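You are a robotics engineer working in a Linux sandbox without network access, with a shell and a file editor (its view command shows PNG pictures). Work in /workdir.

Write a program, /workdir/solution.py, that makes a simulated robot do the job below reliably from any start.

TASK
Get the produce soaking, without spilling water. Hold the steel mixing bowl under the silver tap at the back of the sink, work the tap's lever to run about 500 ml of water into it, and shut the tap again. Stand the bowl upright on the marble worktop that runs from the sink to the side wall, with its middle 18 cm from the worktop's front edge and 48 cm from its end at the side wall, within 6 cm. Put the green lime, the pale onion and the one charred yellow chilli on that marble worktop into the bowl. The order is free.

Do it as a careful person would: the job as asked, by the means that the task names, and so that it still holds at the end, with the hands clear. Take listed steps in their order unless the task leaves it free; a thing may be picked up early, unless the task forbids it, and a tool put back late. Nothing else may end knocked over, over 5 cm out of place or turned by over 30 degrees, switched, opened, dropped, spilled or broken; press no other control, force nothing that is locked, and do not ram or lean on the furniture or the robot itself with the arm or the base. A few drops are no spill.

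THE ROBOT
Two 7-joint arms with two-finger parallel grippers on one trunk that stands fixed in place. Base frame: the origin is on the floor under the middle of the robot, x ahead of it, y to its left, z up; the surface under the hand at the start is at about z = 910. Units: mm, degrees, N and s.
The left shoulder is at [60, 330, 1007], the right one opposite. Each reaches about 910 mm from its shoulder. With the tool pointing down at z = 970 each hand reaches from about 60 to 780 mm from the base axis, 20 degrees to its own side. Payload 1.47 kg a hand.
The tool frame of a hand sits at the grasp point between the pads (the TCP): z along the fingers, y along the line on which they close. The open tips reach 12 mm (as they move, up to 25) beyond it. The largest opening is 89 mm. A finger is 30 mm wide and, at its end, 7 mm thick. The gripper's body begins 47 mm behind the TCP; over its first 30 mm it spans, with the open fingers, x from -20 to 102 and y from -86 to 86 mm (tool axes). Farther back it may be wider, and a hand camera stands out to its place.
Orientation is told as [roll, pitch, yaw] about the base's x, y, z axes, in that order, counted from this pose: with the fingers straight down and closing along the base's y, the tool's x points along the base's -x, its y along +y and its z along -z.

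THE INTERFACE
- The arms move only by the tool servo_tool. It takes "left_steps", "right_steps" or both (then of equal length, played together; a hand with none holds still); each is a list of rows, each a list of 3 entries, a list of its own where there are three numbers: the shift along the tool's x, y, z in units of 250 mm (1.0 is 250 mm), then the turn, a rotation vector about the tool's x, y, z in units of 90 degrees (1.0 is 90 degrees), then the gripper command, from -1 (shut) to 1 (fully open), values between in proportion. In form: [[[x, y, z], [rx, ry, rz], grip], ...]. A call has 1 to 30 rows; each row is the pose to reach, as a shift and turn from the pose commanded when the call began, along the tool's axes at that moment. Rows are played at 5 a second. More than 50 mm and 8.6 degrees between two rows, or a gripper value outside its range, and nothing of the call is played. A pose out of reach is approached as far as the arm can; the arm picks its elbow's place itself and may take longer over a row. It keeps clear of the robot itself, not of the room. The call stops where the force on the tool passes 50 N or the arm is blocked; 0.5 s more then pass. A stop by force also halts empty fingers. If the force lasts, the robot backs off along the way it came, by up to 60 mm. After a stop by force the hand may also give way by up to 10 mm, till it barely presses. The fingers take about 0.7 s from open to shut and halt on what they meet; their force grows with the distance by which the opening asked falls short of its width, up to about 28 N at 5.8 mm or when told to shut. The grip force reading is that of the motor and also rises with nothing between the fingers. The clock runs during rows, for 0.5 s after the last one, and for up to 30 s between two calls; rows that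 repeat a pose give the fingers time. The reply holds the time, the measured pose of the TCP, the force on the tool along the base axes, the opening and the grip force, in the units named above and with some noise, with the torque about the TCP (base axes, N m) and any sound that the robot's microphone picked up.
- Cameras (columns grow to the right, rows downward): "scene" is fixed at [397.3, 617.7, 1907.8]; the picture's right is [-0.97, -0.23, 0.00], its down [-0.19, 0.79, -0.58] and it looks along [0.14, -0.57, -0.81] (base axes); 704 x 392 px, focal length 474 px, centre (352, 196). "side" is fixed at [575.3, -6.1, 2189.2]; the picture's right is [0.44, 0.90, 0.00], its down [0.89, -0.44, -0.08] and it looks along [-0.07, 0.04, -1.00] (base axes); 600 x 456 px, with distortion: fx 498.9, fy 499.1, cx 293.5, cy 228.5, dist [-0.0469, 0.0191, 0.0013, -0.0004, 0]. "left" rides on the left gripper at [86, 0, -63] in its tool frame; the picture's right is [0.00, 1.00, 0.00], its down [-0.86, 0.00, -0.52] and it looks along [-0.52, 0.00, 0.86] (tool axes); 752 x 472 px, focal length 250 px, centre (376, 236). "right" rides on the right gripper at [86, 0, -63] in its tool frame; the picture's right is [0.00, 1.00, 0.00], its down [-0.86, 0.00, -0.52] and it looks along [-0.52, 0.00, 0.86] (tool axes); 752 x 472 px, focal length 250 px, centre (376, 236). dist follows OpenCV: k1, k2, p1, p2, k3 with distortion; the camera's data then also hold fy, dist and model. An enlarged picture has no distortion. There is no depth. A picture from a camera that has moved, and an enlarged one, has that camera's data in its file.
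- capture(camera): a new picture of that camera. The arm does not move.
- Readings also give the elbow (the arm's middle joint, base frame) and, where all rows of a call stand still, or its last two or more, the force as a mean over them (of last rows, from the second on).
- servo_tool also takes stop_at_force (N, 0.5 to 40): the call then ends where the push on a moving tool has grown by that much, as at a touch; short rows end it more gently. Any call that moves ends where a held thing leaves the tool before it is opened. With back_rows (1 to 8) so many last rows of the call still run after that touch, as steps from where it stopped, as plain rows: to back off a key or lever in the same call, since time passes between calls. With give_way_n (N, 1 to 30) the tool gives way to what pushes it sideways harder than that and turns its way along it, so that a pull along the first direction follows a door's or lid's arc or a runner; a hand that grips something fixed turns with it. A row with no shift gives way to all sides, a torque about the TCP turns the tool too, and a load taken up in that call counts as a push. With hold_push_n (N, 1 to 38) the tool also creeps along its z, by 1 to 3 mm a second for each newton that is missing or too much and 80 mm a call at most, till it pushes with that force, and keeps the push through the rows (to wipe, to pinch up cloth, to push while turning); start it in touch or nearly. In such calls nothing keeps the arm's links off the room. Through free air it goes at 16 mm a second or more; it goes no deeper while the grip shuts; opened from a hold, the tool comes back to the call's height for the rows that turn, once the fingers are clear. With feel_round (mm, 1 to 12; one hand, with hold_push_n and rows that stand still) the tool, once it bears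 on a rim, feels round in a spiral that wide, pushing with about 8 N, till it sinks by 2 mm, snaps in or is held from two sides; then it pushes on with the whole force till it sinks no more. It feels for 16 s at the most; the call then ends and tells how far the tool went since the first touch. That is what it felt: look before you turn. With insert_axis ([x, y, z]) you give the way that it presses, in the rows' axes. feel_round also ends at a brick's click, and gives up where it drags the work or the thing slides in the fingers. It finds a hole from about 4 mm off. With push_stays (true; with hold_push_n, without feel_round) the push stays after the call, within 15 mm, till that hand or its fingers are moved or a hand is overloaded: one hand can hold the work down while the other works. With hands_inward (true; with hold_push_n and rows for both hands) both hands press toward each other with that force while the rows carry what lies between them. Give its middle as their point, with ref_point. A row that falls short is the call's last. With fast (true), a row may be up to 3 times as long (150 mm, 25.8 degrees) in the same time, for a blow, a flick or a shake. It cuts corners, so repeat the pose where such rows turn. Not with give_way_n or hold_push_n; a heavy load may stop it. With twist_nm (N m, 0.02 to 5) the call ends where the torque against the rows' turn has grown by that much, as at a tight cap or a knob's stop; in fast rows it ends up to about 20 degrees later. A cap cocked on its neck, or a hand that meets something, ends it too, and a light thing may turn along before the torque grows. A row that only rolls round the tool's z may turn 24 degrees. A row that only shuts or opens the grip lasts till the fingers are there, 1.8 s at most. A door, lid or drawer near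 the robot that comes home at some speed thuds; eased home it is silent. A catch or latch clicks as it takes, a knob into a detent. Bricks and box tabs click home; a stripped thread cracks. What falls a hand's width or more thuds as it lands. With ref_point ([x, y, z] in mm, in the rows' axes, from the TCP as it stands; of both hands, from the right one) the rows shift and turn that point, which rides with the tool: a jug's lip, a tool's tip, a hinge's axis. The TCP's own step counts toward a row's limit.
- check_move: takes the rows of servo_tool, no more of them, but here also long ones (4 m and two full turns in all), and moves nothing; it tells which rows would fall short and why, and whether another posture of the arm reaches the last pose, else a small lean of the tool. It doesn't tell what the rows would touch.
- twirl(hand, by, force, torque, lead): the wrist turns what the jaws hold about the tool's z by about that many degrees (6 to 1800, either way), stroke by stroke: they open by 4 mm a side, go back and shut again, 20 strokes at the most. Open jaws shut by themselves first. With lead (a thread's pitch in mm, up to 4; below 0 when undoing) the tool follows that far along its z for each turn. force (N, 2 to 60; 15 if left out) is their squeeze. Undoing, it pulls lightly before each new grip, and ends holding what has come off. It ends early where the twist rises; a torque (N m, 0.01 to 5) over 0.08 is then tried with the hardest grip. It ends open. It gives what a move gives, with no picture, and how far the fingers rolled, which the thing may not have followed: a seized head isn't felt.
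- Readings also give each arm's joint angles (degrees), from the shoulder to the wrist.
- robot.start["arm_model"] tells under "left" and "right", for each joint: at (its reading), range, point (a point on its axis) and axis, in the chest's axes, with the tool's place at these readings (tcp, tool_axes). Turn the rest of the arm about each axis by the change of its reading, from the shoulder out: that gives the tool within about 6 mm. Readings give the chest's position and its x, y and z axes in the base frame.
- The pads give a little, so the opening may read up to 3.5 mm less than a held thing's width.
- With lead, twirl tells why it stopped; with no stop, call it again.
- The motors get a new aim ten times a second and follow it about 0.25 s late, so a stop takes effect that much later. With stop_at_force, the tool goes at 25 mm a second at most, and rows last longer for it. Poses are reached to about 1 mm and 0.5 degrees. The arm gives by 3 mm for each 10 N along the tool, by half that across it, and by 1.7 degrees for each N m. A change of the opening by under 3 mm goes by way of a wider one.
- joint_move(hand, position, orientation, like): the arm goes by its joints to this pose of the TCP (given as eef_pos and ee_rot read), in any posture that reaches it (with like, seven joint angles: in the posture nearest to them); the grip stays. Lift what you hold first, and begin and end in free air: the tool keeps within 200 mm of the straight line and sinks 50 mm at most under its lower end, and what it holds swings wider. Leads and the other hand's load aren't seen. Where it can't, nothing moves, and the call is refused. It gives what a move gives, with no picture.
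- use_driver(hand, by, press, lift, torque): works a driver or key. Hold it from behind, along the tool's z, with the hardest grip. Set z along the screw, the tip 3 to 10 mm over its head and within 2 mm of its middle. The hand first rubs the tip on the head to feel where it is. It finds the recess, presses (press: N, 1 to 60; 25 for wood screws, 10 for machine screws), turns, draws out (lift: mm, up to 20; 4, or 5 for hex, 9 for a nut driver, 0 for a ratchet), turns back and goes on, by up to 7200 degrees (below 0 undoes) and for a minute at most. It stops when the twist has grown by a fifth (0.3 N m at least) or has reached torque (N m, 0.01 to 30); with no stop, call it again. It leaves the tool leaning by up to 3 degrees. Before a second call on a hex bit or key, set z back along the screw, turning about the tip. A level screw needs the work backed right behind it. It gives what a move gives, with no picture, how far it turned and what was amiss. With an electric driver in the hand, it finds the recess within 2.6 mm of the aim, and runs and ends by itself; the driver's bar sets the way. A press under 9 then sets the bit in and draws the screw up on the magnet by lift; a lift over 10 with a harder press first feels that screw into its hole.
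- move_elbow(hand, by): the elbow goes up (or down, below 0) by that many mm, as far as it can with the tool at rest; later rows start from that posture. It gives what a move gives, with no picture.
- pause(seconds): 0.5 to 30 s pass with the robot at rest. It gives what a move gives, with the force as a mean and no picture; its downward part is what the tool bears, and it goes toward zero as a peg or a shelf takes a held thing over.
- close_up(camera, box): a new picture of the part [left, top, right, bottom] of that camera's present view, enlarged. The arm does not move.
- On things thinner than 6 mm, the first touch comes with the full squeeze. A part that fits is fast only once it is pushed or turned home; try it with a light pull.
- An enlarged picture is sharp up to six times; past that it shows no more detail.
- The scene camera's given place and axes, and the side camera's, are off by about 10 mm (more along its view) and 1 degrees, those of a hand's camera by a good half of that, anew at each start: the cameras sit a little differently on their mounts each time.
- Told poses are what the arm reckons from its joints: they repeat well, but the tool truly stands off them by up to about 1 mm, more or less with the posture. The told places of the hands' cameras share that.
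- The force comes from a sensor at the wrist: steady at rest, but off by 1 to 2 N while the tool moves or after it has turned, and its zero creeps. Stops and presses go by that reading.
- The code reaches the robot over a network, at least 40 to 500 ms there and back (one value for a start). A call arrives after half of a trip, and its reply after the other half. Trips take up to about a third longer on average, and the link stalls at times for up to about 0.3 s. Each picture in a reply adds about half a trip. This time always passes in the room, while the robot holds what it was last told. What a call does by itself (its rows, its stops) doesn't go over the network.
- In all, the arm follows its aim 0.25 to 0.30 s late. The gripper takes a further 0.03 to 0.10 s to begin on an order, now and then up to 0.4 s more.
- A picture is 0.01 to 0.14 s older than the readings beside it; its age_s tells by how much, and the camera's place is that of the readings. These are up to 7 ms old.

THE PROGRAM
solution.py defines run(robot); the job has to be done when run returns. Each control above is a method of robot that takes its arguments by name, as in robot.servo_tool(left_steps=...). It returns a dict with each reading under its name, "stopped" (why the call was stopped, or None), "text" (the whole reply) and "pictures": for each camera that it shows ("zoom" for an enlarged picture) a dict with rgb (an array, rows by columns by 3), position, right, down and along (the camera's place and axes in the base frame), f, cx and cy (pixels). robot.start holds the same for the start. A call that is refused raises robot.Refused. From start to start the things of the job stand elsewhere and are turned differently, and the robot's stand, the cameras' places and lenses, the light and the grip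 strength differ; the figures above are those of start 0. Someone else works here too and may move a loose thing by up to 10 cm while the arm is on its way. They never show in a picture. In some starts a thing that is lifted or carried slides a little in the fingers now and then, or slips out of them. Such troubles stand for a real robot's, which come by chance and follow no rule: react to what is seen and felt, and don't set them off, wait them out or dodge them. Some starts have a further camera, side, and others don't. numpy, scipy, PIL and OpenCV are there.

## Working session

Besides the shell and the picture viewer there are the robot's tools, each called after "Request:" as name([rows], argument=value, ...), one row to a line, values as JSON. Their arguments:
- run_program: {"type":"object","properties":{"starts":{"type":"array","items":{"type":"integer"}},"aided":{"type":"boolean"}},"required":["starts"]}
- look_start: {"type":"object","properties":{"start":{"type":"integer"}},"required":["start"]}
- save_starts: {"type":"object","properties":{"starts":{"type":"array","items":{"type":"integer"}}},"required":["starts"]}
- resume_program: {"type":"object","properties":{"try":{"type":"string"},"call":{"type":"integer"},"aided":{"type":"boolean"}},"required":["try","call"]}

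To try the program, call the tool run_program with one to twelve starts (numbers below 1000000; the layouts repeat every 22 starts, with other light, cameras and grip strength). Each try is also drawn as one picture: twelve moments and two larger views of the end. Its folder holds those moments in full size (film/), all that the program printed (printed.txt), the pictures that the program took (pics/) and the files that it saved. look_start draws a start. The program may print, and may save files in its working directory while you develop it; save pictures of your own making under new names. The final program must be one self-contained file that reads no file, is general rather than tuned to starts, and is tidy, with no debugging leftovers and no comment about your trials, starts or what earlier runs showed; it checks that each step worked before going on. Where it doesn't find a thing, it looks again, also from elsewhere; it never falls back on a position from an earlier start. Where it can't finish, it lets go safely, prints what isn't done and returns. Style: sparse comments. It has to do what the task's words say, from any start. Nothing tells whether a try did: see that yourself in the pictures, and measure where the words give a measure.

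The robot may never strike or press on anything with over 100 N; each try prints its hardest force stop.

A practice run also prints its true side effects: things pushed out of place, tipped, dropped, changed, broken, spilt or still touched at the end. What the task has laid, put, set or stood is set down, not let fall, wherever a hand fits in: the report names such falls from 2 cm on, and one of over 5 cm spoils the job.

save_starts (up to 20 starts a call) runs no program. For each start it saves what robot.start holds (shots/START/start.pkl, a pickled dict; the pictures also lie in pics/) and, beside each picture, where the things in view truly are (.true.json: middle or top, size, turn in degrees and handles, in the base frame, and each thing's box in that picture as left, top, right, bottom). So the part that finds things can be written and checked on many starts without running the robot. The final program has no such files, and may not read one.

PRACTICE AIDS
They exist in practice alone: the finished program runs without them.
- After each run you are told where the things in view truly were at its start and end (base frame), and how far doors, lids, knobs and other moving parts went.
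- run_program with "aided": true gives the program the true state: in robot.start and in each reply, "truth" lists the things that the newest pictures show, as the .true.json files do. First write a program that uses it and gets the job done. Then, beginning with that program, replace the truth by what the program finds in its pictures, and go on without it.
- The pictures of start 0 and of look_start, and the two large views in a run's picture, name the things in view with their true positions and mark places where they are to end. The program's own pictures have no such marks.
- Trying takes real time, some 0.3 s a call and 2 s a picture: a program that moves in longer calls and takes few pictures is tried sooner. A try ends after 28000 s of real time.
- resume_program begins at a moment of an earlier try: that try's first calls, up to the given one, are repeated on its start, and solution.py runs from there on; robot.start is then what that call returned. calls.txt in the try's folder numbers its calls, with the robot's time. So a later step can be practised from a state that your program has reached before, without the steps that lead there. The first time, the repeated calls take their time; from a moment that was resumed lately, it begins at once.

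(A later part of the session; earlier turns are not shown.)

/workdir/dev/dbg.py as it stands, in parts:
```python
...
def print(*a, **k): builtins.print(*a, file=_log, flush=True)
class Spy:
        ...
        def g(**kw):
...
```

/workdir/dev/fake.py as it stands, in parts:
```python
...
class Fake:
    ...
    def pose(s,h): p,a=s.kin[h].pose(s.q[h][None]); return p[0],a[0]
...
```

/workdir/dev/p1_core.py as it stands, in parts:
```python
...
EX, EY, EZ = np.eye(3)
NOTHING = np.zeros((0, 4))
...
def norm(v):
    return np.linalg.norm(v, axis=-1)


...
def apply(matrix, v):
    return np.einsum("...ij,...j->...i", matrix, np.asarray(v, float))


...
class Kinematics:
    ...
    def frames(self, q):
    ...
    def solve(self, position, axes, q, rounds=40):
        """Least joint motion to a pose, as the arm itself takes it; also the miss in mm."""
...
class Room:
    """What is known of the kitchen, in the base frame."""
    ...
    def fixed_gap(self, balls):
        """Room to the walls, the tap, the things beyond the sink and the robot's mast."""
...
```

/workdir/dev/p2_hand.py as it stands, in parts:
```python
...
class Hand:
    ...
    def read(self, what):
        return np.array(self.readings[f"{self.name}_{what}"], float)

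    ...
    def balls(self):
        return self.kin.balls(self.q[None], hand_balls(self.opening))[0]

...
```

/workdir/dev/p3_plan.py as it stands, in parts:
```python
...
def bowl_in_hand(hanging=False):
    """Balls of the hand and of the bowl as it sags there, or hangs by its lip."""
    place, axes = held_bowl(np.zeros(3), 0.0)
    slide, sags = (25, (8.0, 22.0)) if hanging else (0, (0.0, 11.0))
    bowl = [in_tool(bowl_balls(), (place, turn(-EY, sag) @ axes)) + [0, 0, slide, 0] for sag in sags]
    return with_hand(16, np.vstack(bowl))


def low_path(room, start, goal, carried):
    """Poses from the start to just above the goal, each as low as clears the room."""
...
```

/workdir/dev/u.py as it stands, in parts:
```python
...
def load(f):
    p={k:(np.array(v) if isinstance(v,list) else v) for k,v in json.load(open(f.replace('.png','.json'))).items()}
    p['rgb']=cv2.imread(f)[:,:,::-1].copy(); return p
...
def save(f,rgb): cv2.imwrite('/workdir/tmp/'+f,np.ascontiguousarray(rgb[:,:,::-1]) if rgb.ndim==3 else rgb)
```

```bash
cd /workdir && cat > tmp/c1.py <<'E'
import sys,glob,re; A=sys.argv[1:]; __name__='x'
exec(open('dev/fake.py').read())
r=Fake(0,0); k=r.kin['right']; cases=[]
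for d in sorted(sum([glob.glob(f'runs/{a}*') for a in A],[])):
    L=open(d+'/log.txt').read(); c=np.array(re.findall(r'corner \[(.*)\]',L)[-1].split(),float)[:2]; room=Room(c)
    M=re.findall(r' #(\d+) (\w+) r t(\S+) p \[(.*?)\].* o (\S+) \S+ q \[(.*?)\](.*)',L)
    for a,b in zip(M,M[1:]):
        pa,pb=[np.array(m[3].split(),float) for m in (a,b)]
        if b[1]=='servo' and norm(pa-pb)>200 and 8<float(b[4])<27:
            qa,qb=[np.array(m[5].split(),float) for m in (a,b)]
            s=[x[0] for x in k.pose(qa[None])]; g=[x[0] for x in k.pose(qb[None])]
            path=low_path(room,s,(g[0]-(20*EZ if pb[1]<pa[1] else 0),g[1]),bowl_in_hand())+[tuple(g)]
            q=qa[None]
            for p,ax in path: q,_=k.solve(p,ax,q,6)
            e=k.balls(np.array([q[0],qb]),NOTHING)[:,k.link==2,:3]
            print(d[5:],b[0],qa,'->',qb,'model',q[0],'err',round(norm(e[0]-e[1]).max()),'wall',round(room.fixed_gap(k.balls(qb[None],NOTHING)).min()))
            cases.append((qa,qb,path,c))
pickle.dump(cases,open('tmp/carry.pkl','wb'))
E
python3 tmp/c1.py 020 021 024
```

```text
020_start40 19 [  5. -11.  13. 132.   8.  31. -99.] -> [  20.   44.   23.   72.    1.   46. -130.] model [  20.   44.   22.   72.    2.   46. -130.] err 1 wall 161
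020_start40 51 [  21.   45.   22.   70.    0.   48. -129.] -> [  -6.  -31.   10.  141.   32.   56. -155.] model [  -6.  -31.   10.  141.   32.   56. -155.] err 0 wall 144
020_start42 19 [  -1.  -37.   25.  149.   36.   44. -132.] -> [  21.   54.   32.   59.  -21.   48. -103.] model [  21.   54.   33.   59.  -22.   48. -103.] err 1 wall 161
020_start42 50 [  22.   54.   32.   58.  -21.   50. -103.] -> [ -24.  -21.   32.  130.   38.   55. -157.] model [ -25.  -21.   33.  130.   39.   55. -157.] err 3 wall 139
020_start43 18 [ -14.  -29.   36.  139.   46.   53. -158.] -> [  25.   57.   37.   55.  -20.   51. -116.] model [  24.   57.   38.   55.  -21.   51. -115.] err 3 wall 161
020_start43 49 [  26.   58.   37.   54.  -20.   52. -116.] -> [  -9.  -42.   29.  145.   42.   56. -143.] model [ -11.  -43.   30.  145.   43.   57. -144.] err 6 wall 108
020_start56 17 [  27.  -18.   -6.  136.   22.   42. -142.] -> [  43.   47.    4.   62.    5.   46. -106.] model [  43.   47.    3.   62.    6.   46. -106.] err 1 wall 142
020_start56 50 [  43.   48.    4.   60.    4.   47. -106.] -> [  21.  -21.   -2.  134.   24.   49. -147.] model [  23.  -21.   -4.  134.   23.   49. -146.] err 3 wall 33
020_start57 19 [  -1.   -5.   -2.  123.   28.   47. -157.] -> [  28.   40.   14.   83.    2.   29. -113.] model [  30.   40.   12.   83.    5.   29. -115.] err 6 wall 160
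020_start57 53 [  28.   41.   14.   83.    2.   29. -112.] -> [   1.  -22.    5.  135.   28.   50. -150.] model [   2.  -22.    4.  135.   28.   50. -150.] err 2 wall 152
020_start58 19 [ -12.  -13.   19.  130.   34.   50. -162.] -> [  21.   41.   27.   78.  -10.   40. -109.] model [  21.   41.   27.   78.  -10.   40. -109.] err 1 wall 161
020_start58 51 [  22.   41.   27.   76.  -10.   42. -109.] -> [  -8.  -27.   17.  137.   35.   56. -156.] model [  -9.  -27.   18.  137.   36.   56. -156.] err 3 wall 129
020_start59 20 [  25.  -47.  -12.  155.   14.   53. -145.] -> [  42.   27.    6.   94.   13.   35. -122.] model [  43.   27.    5.   94.   14.   35. -122.] err 2 wall 150
020_start59 55 [  42.   28.    5.   93.   12.   36. -121.] -> [  25.  -46.  -10.  151.   15.   56. -144.] model [  25.  -46.  -10.  151.   15.   56. -144.] err 1 wall 22
020_start60 19 [   1.  -33.   26.  146.   34.   42. -130.] -> [ 26.  52.  33.  62. -24.  46. -96.] model [ 26.  52.  34.  62. -25.  46. -96.] err 2 wall 161
020_start60 52 [ 26.  52.  33.  61. -24.  48. -96.] -> [ -19.  -26.   32.  133.   41.   58. -160.] model [ -21.  -26.   33.  133.   42.   59. -161.] err 4 wall 111
020_start61 19 [ -27.   -9.   35.  125.   35.   50. -162.] -> [  22.   53.   31.   60.  -19.   47. -104.] model [  22.   53.   31.   60.  -19.   47. -104.] err 0 wall 161
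020_start61 52 [  22.   54.   31.   58.  -19.   50. -104.] -> [ -22.  -20.   30.  130.   38.   54. -158.] model [ -24.  -20.   32.  130.   39.   55. -159.] err 4 wall 144
020_start62 19 [  6. -11.  11. 132.   7.  31. -98.] -> [  21.   43.   22.   72.    2.   46. -130.] model [  21.   43.   21.   72.    3.   46. -130.] err 2 wall 161
020_start62 54 [  22.   44.   21.   71.    1.   47. -130.] -> [  -5.  -31.    9.  141.   31.   55. -155.] model [  -4.  -31.    8.  141.   31.   55. -155.] err 2 wall 144
020_start64 27 [  10.  -35.    2.  150.   24.   46. -140.] -> [  30.   54.   14.   51.    0.   52. -118.] model [  30.   54.   14.   51.    0.   52. -118.] err 0 wall 158
020_start64 60 [  30.   55.   14.   50.    0.   53. -119.] -> [   2.  -18.    9.  132.   30.   49. -152.] model [   3.  -18.    8.  132.   30.   49. -152.] err 1 wall 108
020_start65 27 [   2.  -54.   29.  155.   43.   55. -134.] -> [  22.   55.   40.   60.  -21.   49. -116.] model [  22.   55.   41.   60.  -22.   49. -116.] err 1 wall 161
020_start65 60 [  23.   55.   39.   59.  -21.   51. -116.] -> [ -12.  -43.   31.  144.   44.   58. -144.] model [ -13.  -43.   31.  144.   44.   58. -144.] err 2 wall 118
021_start1001 19 [  13.  -28.    9.  146.   19.   37. -119.] -> [  29.   45.   17.   67.    0.   47. -121.] model [  28.   45.   18.   67.   -1.   47. -120.] err 2 wall 159
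021_start1001 57 [  29.   46.   17.   66.    0.   48. -121.] -> [   3.  -26.    8.  138.   30.   52. -152.] model [   4.  -26.    7.  138.   29.   52. -152.] err 3 wall 103
021_start10444 19 [  24.  -31.   10.  149.   11.   36. -102.] -> [  35.   49.   16.   62.   -1.   44. -113.] model [  35.   49.   16.   62.   -1.   44. -113.] err 0 wall 153
021_start10444 55 [  36.   50.   15.   59.   -2.   46. -112.] -> [   6.  -22.   11.  134.   30.   52. -152.] model [   8.  -22.    9.  134.   29.   52. -151.] err 5 wall 57
021_start2002 27 [  10.  -34.    6.  149.   26.   45. -141.] -> [  30.   36.   18.   82.    1.   38. -116.] model [  28.   36.   20.   82.   -1.   38. -115.] err 5 wall 159
021_start2002 63 [  30.   37.   18.   82.    1.   39. -116.] -> [   7.  -35.    4.  144.   28.   56. -152.] model [   7.  -35.    4.  144.   28.   56. -152.] err 1 wall 89
021_start23456 19 [  -6.  -28.   16.  142.   37.   56. -167.] -> [  22.   41.   27.   78.   -9.   40. -110.] model [  21.   41.   28.   78.  -10.   40. -110.] err 2 wall 161
021_start23456 52 [  22.   41.   26.   76.   -9.   42. -110.] -> [  -7.  -27.   16.  138.   35.   55. -157.] model [  -8.  -27.   17.  138.   35.   55. -157.] err 2 wall 126
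021_start3007 20 [  25.  -46.  -12.  155.   14.   54. -145.] -> [  43.   27.    4.   94.   14.   36. -123.] model [  42.   27.    5.   94.   13.   36. -123.] err 2 wall 149
021_start3007 56 [  43.   28.    4.   93.   13.   37. -122.] -> [  25.  -46.  -10.  150.   16.   57. -144.] model [  26.  -46.  -11.  150.   15.   57. -143.] err 5 wall 23
021_start4100 22 [  10.    8.   -9.  108.   29.   51. -157.] -> [  35.   40.    4.   77.   22.   39. -137.] model [  35.   40.    5.   77.   21.   39. -137.] err 1 wall 153
021_start4100 59 [  35.   41.    3.   76.   21.   40. -136.] -> [  19.  -32.  -11.  142.   18.   50. -144.] model [  18.  -32.  -10.  142.   19.   50. -145.] err 4 wall 106
021_start5555 19 [  13.  -28.    9.  146.   20.   37. -119.] -> [  28.   45.   18.   67.    1.   47. -122.] model [  28.   45.   18.   67.    1.   47. -122.] err 0 wall 160
021_start5555 54 [  29.   46.   17.   66.    0.   49. -121.] -> [   3.  -26.    8.  138.   30.   53. -153.] model [   4.  -26.    7.  138.   29.   53. -153.] err 3 wall 104
021_start6789 19 [  -3.   -5.    0.  123.   28.   48. -156.] -> [  28.   40.   13.   83.    4.   29. -114.] model [  28.   40.   13.   83.    4.   29. -114.] err 0 wall 160
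021_start6789 53 [  29.   41.   13.   83.    3.   29. -113.] -> [   2.  -22.    4.  134.   27.   50. -150.] model [   4.  -22.    3.  134.   26.   50. -149.] err 3 wall 152
021_start7013 20 [ -30.  -27.   48.  136.   41.   41. -130.] -> [  16.   60.   46.   55.  -34.   51. -101.] model [  15.   61.   47.   55.  -36.   51. -100.] err 3 wall 162
021_start7013 54 [  16.   60.   46.   54.  -34.   52. -101.] -> [ -23.  -36.   42.  138.   37.   46. -118.] model [ -25.  -37.   43.  138.   39.   47. -119.] err 8 wall 91
021_start77777 19 [   5.  -27.   -8.  142.   22.   49. -155.] -> [  29.   41.   10.   75.   11.   43. -131.] model [  28.   41.   11.   75.   10.   43. -130.] err 2 wall 159
021_start77777 53 [  30.   42.   10.   74.   10.   44. -131.] -> [   9.  -31.   -3.  142.   23.   52. -148.] model [  10.  -31.   -4.  142.   23.   52. -148.] err 2 wall 131
021_start8120 19 [ 45. -22. -25. 141. -15.  33. -82.] -> [  46.   42.  -16.   75.   29.   43. -127.] model [  47.   42.  -17.   75.   30.   43. -127.] err 2 wall 141
021_start8120 54 [  46.   42.  -16.   74.   28.   44. -127.] -> [  37.  -24.  -27.  135.   10.   46. -137.] model [  38.  -24.  -28.  135.    9.   46. -136.] err 4 wall 87
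021_start9377 19 [   9.  -41.   14.  154.   17.   40. -106.] -> [  22.   44.   20.   72.    3.   46. -131.] model [  22.   44.   20.   72.    3.   46. -131.] err 1 wall 161
021_start9377 54 [  23.   44.   20.   70.    2.   48. -130.] -> [  -3.  -31.    8.  141.   30.   55. -154.] model [  -3.  -31.    8.  141.   30.   55. -154.] err 1 wall 145
024_start123456 19 [ -11.  -12.   19.  129.   33.   50. -161.] -> [  22.   41.   27.   78.  -10.   40. -110.] model [  22.   41.   26.   78.   -9.   40. -110.] err 2 wall 161
024_start123456 54 [  22.   41.   27.   77.  -10.   42. -109.] -> [  -7.  -28.   17.  138.   35.   55. -157.] model [  -8.  -28.   18.  138.   35.   55. -157.] err 2 wall 128
024_start200001 20 [  -1.  -38.   38.  146.   35.   41. -111.] -> [  22.   56.   43.   62.  -29.   45. -102.] model [  21.   56.   44.   62.  -30.   45. -101.] err 3 wall 161
024_start200001 55 [  23.   56.   42.   61.  -29.   46. -102.] -> [-141.   31.  173.  146.    8.   42. -116.] model [ -17.  -41.   40.  143.   47.   57. -146.] err 175 wall -9
024_start234567 22 [ -13.  -15.   22.  131.   35.   53. -166.] -> [  23.   48.   29.   67.   -9.   48. -119.] model [  23.   48.   29.   67.   -9.   48. -119.] err 1 wall 161
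024_start234567 57 [  23.   48.   28.   65.  -10.   49. -119.] -> [ -11.  -28.   20.  137.   36.   56. -158.] model [ -11.  -28.   20.  137.   36.   56. -158.] err 0 wall 135
024_start310003 19 [ -28.  -20.   18.  136.   36.   53. -165.] -> [ 15.  46.  32.  79. -23.  35. -95.] model [ 15.  46.  31.  79. -22.  35. -95.] err 2 wall 162
024_start310003 54 [ 16.  47.  31.  79. -23.  35. -95.] -> [ -29.  -23.   29.  132.   40.   58. -162.] model [ -29.  -23.   29.  132.   40.   58. -162.] err 1 wall 133
024_start345678 19 [ -11.  -14.   19.  130.   34.   50. -161.] -> [  21.   41.   27.   78.  -10.   40. -109.] model [  21.   41.   27.   78.  -10.   40. -109.] err 1 wall 161
024_start345678 54 [  22.   41.   27.   77.  -10.   42. -109.] -> [  -7.  -28.   17.  138.   35.   55. -157.] model [  -8.  -28.   18.  138.   35.   55. -157.] err 2 wall 126
024_start420012 19 [  23.  -50.   -1.  160.   10.   46. -114.] -> [  35.   48.    8.   63.   10.   47. -127.] model [  36.   48.    7.   63.   11.   47. -128.] err 3 wall 153
024_start420012 54 [  36.   49.    7.   61.    9.   49. -126.] -> [  16.  -26.   -3.  139.   23.   50. -148.] model [  17.  -26.   -4.  139.   23.   50. -148.] err 2 wall 78
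024_start456789 19 [  13.  -25.    9.  144.   19.   36. -119.] -> [  29.   45.   17.   68.    1.   47. -121.] model [  28.   45.   18.   68.    0.   47. -121.] err 2 wall 159
024_start456789 55 [  29.   45.   17.   67.    0.   48. -121.] -> [   3.  -27.    8.  138.   30.   53. -153.] model [   4.  -27.    7.  138.   29.   53. -152.] err 3 wall 104
024_start530027 22 [ -13.  -15.   21.  131.   35.   53. -165.] -> [  23.   48.   28.   66.   -8.   48. -120.] model [  23.   48.   28.   66.   -8.   48. -120.] err 0 wall 161
024_start530027 56 [  23.   48.   28.   65.   -9.   49. -120.] -> [ -10.  -28.   19.  137.   36.   56. -158.] model [ -11.  -28.   20.  137.   36.   56. -158.] err 2 wall 135
024_start640009 19 [   6.  -27.  -10.  143.   23.   49. -156.] -> [  30.   40.    9.   76.   13.   43. -132.] model [  29.   40.   10.   76.   12.   43. -132.] err 2 wall 158
024_start640009 53 [  30.   41.    9.   75.   12.   44. -132.] -> [  11.  -31.   -4.  142.   23.   52. -148.] model [  11.  -31.   -4.  142.   23.   52. -148.] err 0 wall 127
024_start750016 19 [  -2.  -12.   11.  129.   31.   49. -159.] -> [  28.   51.   20.   58.   -1.   51. -125.] model [  28.   51.   19.   58.   -0.   51. -125.] err 1 wall 160
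024_start750016 53 [  28.   52.   20.   57.   -1.   52. -125.] -> [  -1.  -27.   12.  138.   32.   54. -154.] model [  -0.  -27.   12.  138.   32.   54. -154.] err 1 wall 115
024_start860041 19 [  -8.  -20.   30.  138.   21.   34. -109.] -> [  20.   54.   35.   59.  -23.   48. -102.] model [  20.   54.   35.   59.  -23.   48. -102.] err 1 wall 161
024_start860041 51 [  21.   55.   34.   58.  -23.   50. -102.] -> [ -31.  -22.   37.  130.   42.   57. -160.] model [ -31.  -22.   37.  130.   42.   57. -160.] err 1 wall 128
024_start970034 19 [  23.  -51.    4.  160.    8.   44. -101.] -> [  34.   48.   10.   63.    9.   47. -127.] model [  34.   48.    9.   63.   10.   47. -127.] err 2 wall 154
024_start970034 53 [  34.   49.    9.   62.    8.   48. -126.] -> [  14.  -26.   -2.  138.   25.   51. -149.] model [  13.  -26.   -1.  138.   25.   51. -149.] err 1 wall 82
```

```bash
cd /workdir && cat > tmp/c2.py <<'E'
import sys,glob,re; __name__='x'
exec(open('dev/fake.py').read())
r=Fake(0,0); k=r.kin['right']; cases=pickle.load(open('tmp/carry.pkl','rb'))
def jac(q):
    turns, shifts = k.frames(q); tcp = turns[:, 6] @ k.tcp + shifts[:, 6]
    spin = apply(turns, k.axes); lever = tcp[:, None] - apply(turns, k.points) - shifts
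    return np.concatenate([np.cross(spin, lever) / 300, spin], 2)
out=[]
for qa,qb,path,c in cases:
    u,sv,vt=np.linalg.svd(jac(qa[None])[0]); n=u[:,6]*np.sign(u[2,6])
    q=qa+np.array([-20,-10,-5,0,5,10,20])[:,None]*n; q,_=k.solve(*[x[0] for x in k.pose(qa[None])],q)
    sm=[];near=[]
    for p,ax in path:
        q,_=k.solve(p,ax,q,6); s=np.linalg.svd(jac(q[3:4])[0])[1][-1]; sm.append(s); near.append(np.hypot(q[3,1],abs(q[3,2])-90))
        if qb[0]<-100: print(q[3],round(s,3),'|',q[4],q[5])
    out.append((round(min(sm),3),round(min(near)),q[:,2]))
for o in sorted(out,key=lambda o:o[0])[:20]: print(*o)
E
python3 tmp/c2.py
```

```text
[  19.   52.   43.   69.  -29.   43. -100.] 0.257 | [ 18.  53.  46.  69. -32.  44. -99.] [ 16.  54.  49.  69. -36.  45. -97.]
[ 16.  47.  44.  76. -28.  41. -99.] 0.286 | [ 14.  49.  47.  76. -32.  42. -97.] [ 13.  50.  50.  76. -35.  43. -95.]
[ 13.  44.  45.  83. -28.  39. -98.] 0.308 | [ 11.  45.  48.  82. -31.  40. -96.] [  9.  47.  51.  82. -35.  41. -94.]
[  9.  40.  46.  88. -27.  37. -97.] 0.325 | [  7.  41.  49.  88. -30.  38. -95.] [  5.  43.  52.  88. -34.  39. -93.]
[  6.  36.  48.  93. -25.  37. -97.] 0.333 | [  3.  37.  51.  92. -29.  38. -95.] [  1.  39.  54.  92. -32.  39. -93.]
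[  2.  31.  51.  96. -22.  38. -98.] 0.328 | [ -1.  33.  54.  96. -26.  38. -95.] [ -3.  35.  58.  96. -30.  39. -93.]
[ -3.  27.  54.  99. -19.  39. -99.] 0.311 | [ -6.  29.  58.  99. -23.  40. -96.] [ -8.  31.  61.  99. -26.  41. -94.]
[  -8.   22.   58.  102.  -15.   40. -101.] 0.285 | [-11.  24.  62. 102. -19.  40. -98.] [-14.  27.  66. 102. -23.  41. -95.]
[ -14.   18.   61.  106.  -10.   40. -103.] 0.253 | [ -17.   20.   66.  106.  -15.   40. -100.] [-20.  23.  70. 106. -19.  41. -97.]
[ -20.   13.   66.  110.   -5.   39. -106.] 0.211 | [ -24.   16.   71.  110.  -10.   39. -103.] [-27.  19.  76. 110. -15.  40. -99.]
[ -27.    7.   71.  114.    4.   39. -112.] 0.154 | [ -34.   11.   78.  114.   -2.   39. -107.] [ -37.   15.   83.  114.  -11.   39. -102.]
[ -35.   -3.   74.  117.   19.   41. -122.] 0.12 | [ -59.    6.  101.  117.    5.   39. -112.] [ -52.   13.   96.  117.   -7.   39. -104.]
[ -34.  -13.   69.  119.   32.   45. -131.] 0.198 | [ -68.   13.  112.  120.   -6.   39. -104.] [ -65.   15.  109.  120.   -9.   40. -102.]
[ -30.  -18.   63.  121.   37.   48. -134.] 0.26 | [ -74.   18.  118.  123.  -12.   41. -100.] [-72.  19. 116. 123. -14.  41. -98.]
[ -27.  -22.   58.  124.   40.   50. -137.] 0.305 | [-79.  22. 123. 126. -16.  42. -97.] [-78.  23. 122. 126. -18.  42. -95.]
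[ -24.  -26.   53.  127.   42.   52. -138.] 0.34 | [-84.  26. 127. 129. -20.  43. -94.] [-82.  27. 126. 129. -21.  44. -93.]
[ -23.  -29.   50.  129.   44.   54. -140.] 0.368 | [-87.  29. 130. 131. -22.  45. -92.] [-86.  30. 129. 131. -24.  45. -91.]
[ -21.  -33.   46.  132.   45.   56. -141.] 0.392 | [-91.  33. 133. 134. -24.  46. -90.] [-89.  34. 132. 134. -26.  47. -89.]
[ -20.  -36.   43.  134.   45.   58. -142.] 0.413 | [-94.  36. 135. 136. -26.  48. -89.] [-92.  37. 134. 136. -27.  48. -88.]
[ -19.  -39.   40.  137.   45.   60. -143.] 0.431 | [-97.  40. 137. 139. -27.  50. -88.] [-95.  41. 137. 139. -29.  50. -87.]
[ -18.  -42.   38.  139.   45.   62. -144.] 0.446 | [-99.  44. 139. 141. -28.  52. -87.] [-98.  44. 139. 141. -29.  52. -86.]
[ -17.  -41.   40.  143.   47.   57. -146.] 0.44 | [-100.   43.  137.  145.  -30.   47.  -87.] [-99.  43. 136. 145. -31.  48. -86.]
0.12 16 [ 27.  34.  37.  40. 137. 136. 132.]
0.122 18 [ 30.  37.  40.  43. 138. 137. 133.]
0.123 15 [ 40.  44.  46.  47.  47. 139. 135.]
0.163 75 [ 2.  8. 11. 14. 17. 20. 25.]
0.185 33 [ 29.  34.  36.  38.  40.  42. 134.]
0.188 30 [ 34.  39.  42.  44.  47.  48. 141.]
0.197 69 [ 9. 14. 17. 19. 22. 24. 29.]
0.207 47 [22. 27. 30. 33. 35. 38. 43.]
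0.207 31 [ 19.  25.  28.  31.  34.  37. 140.]
0.207 50 [25. 30. 32. 35. 37. 39. 44.]
0.209 33 [ 29.  35.  38.  41.  43.  46. 136.]
0.211 45 [23. 27. 29. 31. 33. 35. 37.]
0.211 72 [-8.  0.  4.  8. 13. 17. 26.]
0.22 87 [-8. -2.  0.  3.  6.  9. 14.]
0.221 75 [ 4. 10. 13. 16. 19. 22. 27.]
0.223 45 [23. 29. 31. 34. 36. 39. 43.]
0.224 84 [-4.  3.  6.  9. 12. 16. 22.]
0.225 35 [ 17.  24.  27.  30.  33.  36. 141.]
0.225 86 [-7.  0.  3.  7. 10. 13. 19.]
0.234 36 [ 17.  25.  29.  33.  37.  41. 127.]
```

```bash
cd /workdir && grep -oh "blocked ([^)]*)\|blocked[;,].\{20\}" runs/*/log.txt runs/*/printed.txt | sort | uniq -c; grep -oh "the [a-z]* [a-z ]* leant on [a-z ]*" runs/*/log.txt | sort | uniq -c; grep -h "leant" runs/015_start15/log.txt runs/022_start59/log.txt runs/023_start43/log.txt | cut -c1-330 | sed 's/  */ /g' | head -20; grep -n "lime\|^drop" runs/024_start420012/log.txt | head -40
```

```text
     26 blocked (forearm on something outside)
     16 blocked; the commanded pose 
     25 the right forearm leant on something
 #12 joint r t29.7 p [ 216 -404 1607] F [-0.3, -0.4, -0.2] T [-0.07, 0.04, 0.04] o 88.8 0.1 q [ 24 -72 -7 124 -139 36 62] dq 60 the right forearm leant on something, up to 62 N stopped (right hand): the arm was blocked (forearm on something outside); the commanded pose is now the measured one
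 #13 servo r t30.6 p [ 217 -403 1606] F [-0.16, -0.38, -0.18] T [-0.03, 0.03, 0.01] o 88.8 0.1 q [ 24 -72 -7 125 -140 36 63] the right forearm leant on something, up to 6 N
 #14 joint r t34.4 p [ 333 -220 1301] F [0.4, -0.6, -0.1] T [0.1, 0.07, 0.08] o 88.8 0.1 q [ -4 -52 15 113 5 81 7] dq 0 the right forearm leant on something, up to 6 N
 #266 servo r t473.6 p [ 248 -90 1031] F [0.2, 0.7, -10.8] T [-0.28, 1.07, -0.05] o 17.5 24.8 q [ 53 -52 11 154 -15 61 -35] the right forearm leant on something, up to 39 N
 #267 servo r t474.8 p [ 248 -95 1020] F [-0.2, -0.5, -10.5] T [-0.13, 1.06, 0.01] o 17.5 25.6 q [ 53 -51 10 154 -14 61 -36] the right forearm leant on something, up to 64 N stopped in row 3 (right hand): the arm was blocked (forearm on something outside); the commanded pose is now the measured one
 #268 servo r t476.4 p [ 248 -91 1026] F [-0.9, -0.28, -2.98] T [0.04, -0.03, 0.01] o 50.4 0.5 q [ 53 -51 11 154 -14 61 -36] the right forearm leant on something, up to 31 N
 #269 servo r t479.5 p [ 239 -92 1042] F [0.5, 0.5, 0.1] T [-0.07, 0.06, -0.02] o 50.4 0.1 q [ 48 -53 16 152 -9 64 -40] the right forearm leant on something, up to 80 N stopped in row 1 (right hand): the arm was blocked (forearm on something outside); the commanded pose is now the measured one
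 #196 servo r t439.7 p [ 267 -45 1053] F [-0.1, 0.1, 0.1] T [-0.02, -0.01, -0.01] o 50.0 0.0 q [ 41 -42 19 144 -7 58 -42] the right forearm leant on something, up to 71 N stopped in row 3 (right hand): the arm was blocked (forearm on something outside); the commanded pose is now the measured one
 #198 servo r t446.2 p [ 230 -49 1143] F [0.3, 0.2, -0.3] T [-0.02, 0.02, -0.01] o 69.9 0.0 q [ 42 -44 20 130 -6 75 -43] the right forearm leant on something, up to 47 N
 #199 joint r t448.1 p [ 237 -52 1145] F [0.4, 0.0, -0.1] T [-0.01, 0.05, 0.0] o 69.9 0.0 q [ 41 -44 20 129 -6 75 -41] dq 44 the right forearm leant on something, up to 47 N stopped (right hand): the arm was blocked (forearm on something outside); the commanded pose is now the measured one
 #200 servo r t449.6 p [ 237 -52 1145] F [0.12, 0.01, -0.17] T [-0.02, 0.01, 0.0] o 88.7 0.1 q [ 41 -44 20 129 -6 75 -41] the right forearm leant on something, up to 11 N
14:round lime 922.0 [ 386.2 -128.7   28.8] 0.0
17:round lime 910.0 [ 707.8 -384.9  230.6] 0.99
23:round lime 922.0 [ 386.2 -128.7   28.8] 0.0
102:round lime 922.0 [ 445.2 -108.7   28.8] 0.0
105:round lime 910.0 [ 708.2 -384.9   46.1] 0.99
119:drop chilli 21 [ 16.6 -34.8   0. ] -1 5 0 [ 25.9   0.4  -2.2  93.7  -0.5  81.2 -93.7]
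134:round lime 922.0 [ 445.2 -108.7   28.8] 0.0
136:round lime 910.0 [ 708.3 -385.1   50.3] 0.99
150:drop onion 16 [-23.2  33.3   0. ] -9 -1 8 [ 41.8   6.  -14.4  86.1  10.   90.   72.8]
163:round lime 922.0 [ 445.2 -109.7   28.8] 0.0
165:round lime 910.0 [ 707.8 -384.6   47.9] 1.0
168:pick lime 31 h,p,l,s 229 3 1 1 [ -5.9  35.6   0.6  56.6   1.2  85.2 -54.4] 1510
171:round lime 910.0 [ 711.9 -384.6   49.5] 0.92
174:round lime 910.0 [ 711.9 -384.2   43.3] 0.92
179:drop lime 19 [-16.2 -32.6   0. ] 1 3 -11 [ 23.3  -3.7   3.3  99.2  -2.2  81.8 -24.5]
194:round lime 922.0 [ 480.9 -123.9 -122. ] 0.97
196:round lime 910.0 [ 331.2 -540.7   28.8] 0.0
```

```bash
cd /workdir && sed -n 117,200p runs/024_start420012/log.txt | sed 's/  */ /g' | grep -v "^round\|^view" | cut -c1-250; ls runs/024_start420012/pics | tr '\n' ' '; grep -h "blocked; the" runs/*/log.txt | cut -c1-200 | sed 's/  */ /g' | tail -5; grep -l "blocked; the" runs/*/log.txt
```

```text
 #68 servo r t148.9 p [ 519 -506 951] F [0.1, -0.1, -0.5] T [0.01, 0.01, 0.01] o 30.8 28.2 q [ -33 0 16 122 -13 51 -125]
 #69 servo r t150.7 p [ 512 -488 1034] F [-0.2, -0.2, -0.6] T [0.02, -0.03, 0.01] o 30.8 27.8 q [ -32 -6 16 115 -9 64 -127]
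drop chilli 21 [ 16.6 -34.8 0. ] -1 5 0 [ 25.9 0.4 -2.2 93.7 -0.5 81.2 -93.7]
 #70 joint r t153.2 p [ 566 -364 1163] F [-0.1, -0.2, -0.5] T [0.04, -0.04, 0.01] o 30.8 27.6 q [ -6 -10 5 104 -8 65 -122] dq 0
 #71 joint r t154.7 p [ 516 -130 1112] F [-0.1, 0.0, -0.3] T [0.02, -0.01, 0.01] o 30.8 27.9 q [ 5 0 19 94 -1 81 -93] dq 20
 #72 capture right
circles 122.5 [502.8 -93.3] 0.55
 #73 servo r t156.2 p [ 519 -132 1093] F [0.0, 0.0, -0.3] T [0.01, 0.0, 0.0] o 30.8 28.2 q [ 5 0 18 97 -1 78 -94]
 #74 servo r t162.0 p [ 518 -131 971] F [-0.3, -0.2, -0.4] T [0.02, -0.03, 0.01] o 30.8 28.0 q [ 6 2 18 115 -1 58 -93] stopped in row 5 (right hand): the force on the tool changed by as much as was asked; the commanded pose now lies on the row's line
 #75 servo r t163.3 p [ 519 -130 954] F [-0.1, 1.0, 1.3] T [-0.05, -0.02, 0.01] o 30.8 28.0 q [ 6 3 18 117 -2 55 -92]
 #76 servo r t164.3 p [ 519 -131 955] F [-0.13, 0.3, 0.24] T [-0.04, -0.06, -0.01] o 45.2 0.1 q [ 6 3 18 117 -2 56 -93]
 #77 servo r t167.5 p [ 519 -132 1113] F [0.1, 0.0, 0.0] T [0.01, 0.01, -0.01] o 45.2 0.1 q [ 6 1 18 93 -1 81 -94]
 #78 joint r t170.4 p [ 448 -214 1223] F [0.1, 0.3, 0.0] T [-0.1, 0.03, -0.01] o 45.2 0.0 q [-24 -48 26 127 28 57 -14] dq 1
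 #79 servo r t171.7 p [ 409 -246 1276] F [0.1, 0.6, -0.2] T [-0.12, 0.0, -0.04] o 45.2 0.0 q [-23 -51 18 120 25 68 -16]
 #80 capture right
circles 122.5 [500.8 -94.3] 0.78
 #81 servo r t173.7 p [ 409 -246 1275] F [0.18, 0.39, -0.19] T [-0.11, 0.0, -0.01] o 88.8 0.1 q [-23 -51 18 120 24 68 -16]
pick onion 21 h,p,l,s 232 -11 -1 -17 [ -8.6 40.7 -3.3 46.2 -7.6 98.8 -63.6] 1672
 #82 joint r t177.5 p [ 663 -482 1042] F [0.1, 0.0, 0.2] T [-0.06, -0.02, 0.03] o 88.8 0.1 q [-10 41 -1 45 -9 99 -63] dq 1
 #83 capture right
 #84 servo r t178.8 p [ 662 -486 1014] F [0.1, 0.0, 0.2] T [-0.04, -0.02, 0.02] o 88.8 0.0 q [-10 39 -1 54 -9 93 -62]
 #85 capture right
 #86 servo r t182.4 p [ 656 -496 948] F [0.2, 0.0, 0.0] T [0.0, 0.02, 0.01] o 88.8 0.1 q [-11 36 -1 69 -9 80 -62]
 #87 servo r t184.1 p [ 655 -496 948] F [-0.05, 0.0, 1.45] T [0.01, 0.02, -0.01] o 72.8 27.9 q [-11 36 -1 70 -9 80 -62]
 #88 servo r t185.1 p [ 655 -496 959] F [-0.1, 0.0, -1.7] T [0.0, -0.01, -0.01] o 72.8 27.6 q [-11 35 -1 68 -9 82 -62]
 #89 servo r t186.9 p [ 666 -484 1042] F [0.1, 0.1, -1.8] T [-0.02, 0.01, -0.01] o 72.8 27.1 q [-10 42 -1 44 -9 100 -63]
drop onion 16 [-23.2 33.3 0. ] -9 -1 8 [ 41.8 6. -14.4 86.1 10. 90. 72.8]
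 #90 joint r t191.1 p [ 478 -61 1113] F [-0.2, 0.0, -1.6] T [0.0, -0.02, 0.0] o 71.6 25.3 q [ 39 6 -12 86 10 90 73] dq 2
 #91 capture right
circles 122.5 [499.8 -91.3] 0.51
 #92 servo r t192.5 p [ 477 -59 1092] F [-0.2, -0.2, -1.7] T [0.02, -0.02, -0.01] o 71.6 25.6 q [ 39 5 -11 90 10 86 73]
 #93 servo r t198.8 p [478 -59 960] F [0.7, -0.9, -0.2] T [-0.07, 0.02, 0.02] o 71.6 25.2 q [ 39 7 -10 110 11 65 70] stopped in row 5 (right hand): the force on the tool changed by as much as was asked; the commanded pose now lies on the row's line, 
 #94 servo r t199.8 p [478 -58 960] F [0.29, 0.02, -0.1] T [-0.03, 0.05, 0.01] o 85.5 0.2 q [ 39 7 -10 110 11 65 70]
 #95 servo r t202.8 p [ 477 -59 1113] F [0.1, 0.2, -0.1] T [-0.01, 0.02, 0.0] o 85.5 0.0 q [37 6 -9 86 10 90 74]
 #96 joint r t205.1 p [ 462 -202 1233] F [0.3, 0.6, -0.2] T [-0.06, 0.04, -0.06] o 85.5 0.0 q [ 14 -36 7 123 -11 54 22] dq 0
 #97 servo r t206.3 p [ 409 -242 1277] F [0.2, 0.5, 0.0] T [-0.05, 0.04, -0.04] o 85.5 0.1 q [ 15 -45 3 120 -9 64 17]
 #98 capture right
circles 122.5 [500.8 -95.3] 0.76
 #99 servo r t208.4 p [ 409 -242 1277] F [0.36, 0.6, -0.34] T [-0.06, 0.04, -0.05] o 75.7 0.0 q [ 15 -45 3 120 -9 64 17]
pick lime 31 h,p,l,s 229 3 1 1 [ -5.9 35.6 0.6 56.6 1.2 85.2 -54.4] 1510
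 #100 joint r t212.0 p [ 704 -386 1036] F [0.4, 0.0, -0.3] T [0.02, 0.06, 0.01] o 75.7 0.0 q [ -5 36 -1 56 2 86 -55] dq 1
 #101 capture right
 #102 servo r t213.3 p [ 709 -386 1008] F [0.2, 0.2, -0.2] T [-0.01, 0.04, 0.0] o 75.7 0.1 q [ -5 36 -1 60 2 81 -55]
 #103 capture right
 #104 servo r t216.8 p [ 712 -385 942] F [0.4, -0.1, 0.7] T [0.01, 0.04, -0.01] o 76.0 0.0 q [ -5 36 -1 70 2 70 -55]
 #105 servo r t218.5 p [ 712 -385 942] F [0.02, -0.14, 0.78] T [0.02, 0.0, 0.0] o 40.8 26.4 q [ -5 36 -1 71 2 70 -55]
 #106 servo r t220.3 p [ 711 -385 954] F [-0.2, 0.0, -0.7] T [0.0, -0.03, 0.0] o 40.8 26.1 q [ -5 36 -1 69 2 72 -55]
 #107 servo r t222.1 p [ 707 -386 1038] F [0.1, 0.1, -0.7] T [0.0, 0.0, -0.01] o 40.8 25.7 q [ -5 37 -1 54 2 86 -55]
drop lime 19 [-16.2 -32.6 0. ] 1 3 -11 [ 23.3 -3.7 3.3 99.2 -2.2 81.8 -24.5]
 #108 joint r t224.7 p [ 643 -382 1163] F [-0.2, 0.1, -0.8] T [-0.01, -0.02, 0.0] o 40.8 25.7 q [ -4 14 -2 70 1 83 -43] dq 2
 #109 joint r t226.8 p [ 485 -129 1105] F [0.0, 0.0, -0.5] T [-0.01, 0.0, -0.01] o 40.8 25.6 q [ 14 -4 12 99 -2 82 -25] dq 9
 #110 capture right
circles 122.5 [501.8 -94.3] 0.57
 #111 servo r t229.2 p [ 484 -125 1084] F [0.2, 0.1, -0.3] T [0.0, 0.03, -0.01] o 40.8 25.3 q [ 14 -4 12 103 -2 78 -25]
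 #112 servo r t234.3 p [ 484 -125 978] F [0.1, -0.6, -0.2] T [-0.01, -0.02, 0.0] o 40.8 26.1 q [ 14 -2 12 118 -2 61 -24] stopped in row 4 (right hand): the force on the tool changed by as much as was asked; the commanded pose now lies on the row's li
 #113 servo r t235.7 p [ 485 -126 972] F [-0.5, -0.1, -0.6] T [0.02, -0.07, 0.0] o 40.8 25.7 q [ 14 -2 12 119 -2 60 -24] stopped in row 1 (right hand): the force on the tool changed by as much as was asked; the commanded pose now lies on the row's li
 #114 servo r t236.7 p [ 484 -125 973] F [-0.03, -0.31, -0.31] T [0.02, 0.03, 0.01] o 54.9 0.1 q [ 14 -2 12 119 -2 60 -24]
 #115 servo r t239.5 p [ 485 -126 1105] F [0.0, -0.2, -0.3] T [0.02, -0.01, -0.01] o 54.9 0.0 q [ 14 -3 12 98 -2 82 -25]
 #116 joint r t241.6 p [ 476 -243 1224] F [0.1, -0.1, 0.0] T [-0.01, 0.04, 0.0] o 54.9 0.1 q [ 16 -37 0 125 -13 51 20] dq 1
 #117 servo r t242.8 p [ 409 -241 1275] F [0.7, 0.0, -0.4] T [-0.01, 0.06, 0.0] o 54.9 0.0 q [ 17 -45 3 120 -11 65 19]
 #118 capture right
circles 122.5 [500.8 -95.3] 0.74
000_left.json 000_left.png 000_right.json 000_right.png 000_scene.json 000_scene.png 000_side.json 000_side.png 001_left.json 001_left.png 002_right.json 002_right.png 009_right.json 009_right.png 011_right.json 011_right.png 016_right.json 016_right.png 018_right.json 018_right.png 032_left.json 032_left.png 063_left.json 063_left.png 076_right.json 076_right.png 080_right.json 080_right.png 082_right.json 082_right.png 091_right.json 091_right.png 100_right.json 100_right.png 104_right.json 104_right.png 106_right.json 106_right.png 113_right.json 113_right.png 121_right.json 121_right.png 125_right.json 125_right.png 127_right.json 127_right.png 135_right.json 135_right.png 144_right.json 144_right.png 
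```

```bash
cd /workdir && python3 -c "
from PIL import Image
d='runs/024_start420012/pics/'
ims=[Image.open(d+n+'_right.png') for n in ('100','121','135','144')]
o=Image.new('RGB',(1200,1000))
for i,m in enumerate(ims):
    b=(176,100,416,300) if i!=2 else (196,130,556,430)
    o.paste(m.crop(b).resize((600,500),Image.LANCZOS),(i%2*600,i//2*500))
o.save('tmp/v.png')"; sed -n '/^def find_inside/,/^def [a-z]/p' dev/p4_see.py; grep -h "^drop" runs/02[014]*/log.txt runs/01[78]*/log.txt | sed 's/\[[^]]*\]//g' | awk '{print $2,$NF}' | sort | uniq -c | sort -k2,2 -k3,3n | tr '\n' ';' | sed 's/  */ /g'
```

```text
def find_inside(picture, room):
    """The pieces that show in the bowl."""
    green, yellow, _ = tints(picture, room)
    places = level_grid(room.bowl - 80, (160, 160), BOWL_FLOOR + 5, 3).reshape(-1, 3)
    out = norm(places[:, :2] - room.bowl)
    pieces = [find_round(picture, likeness(name, green, yellow), name, places[out < 58], 0.28) for name in SHAPES]
    orange = (sample(likeness("chilli", green, yellow), picture.project(places + 10 * EZ)) > 0.55) & (out < 78)
    if orange.sum() > 12:
        pieces.append(Piece("chilli", *patch_hull(places[orange])[1:], BOWL_FLOOR))
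    return [piece for piece in pieces if piece]
 1 chilli -13; 2 chilli -10; 40 chilli 0; 1 chilli 8; 3 chilli 10; 1 chilli 12; 1 chilli 17; 3 lime -11; 1 lime -9; 1 lime -6; 1 lime -4; 4 lime -2; 1 lime -1; 11 lime 0; 1 lime 2; 1 lime 3; 3 lime 5; 1 lime 6; 2 lime 8; 2 lime 9; 2 lime 10; 3 lime 11; 8 lime 12; 4 lime 14; 2 lime 18; 1 onion -14; 1 onion -13; 1 onion -12; 3 onion -11; 4 onion -10; 2 onion -9; 2 onion -8; 2 onion -7; 2 onion -6; 5 onion -5; 3 onion -4; 5 onion -3; 2 onion -2; 1 onion -1; 3 onion 1; 1 onion 2; 1 onion 4; 1 onion 6; 2 onion 7; 2 onion 8; 3 onion 9; 2 onion 11; 1 onion 13; 1 onion 17;
```

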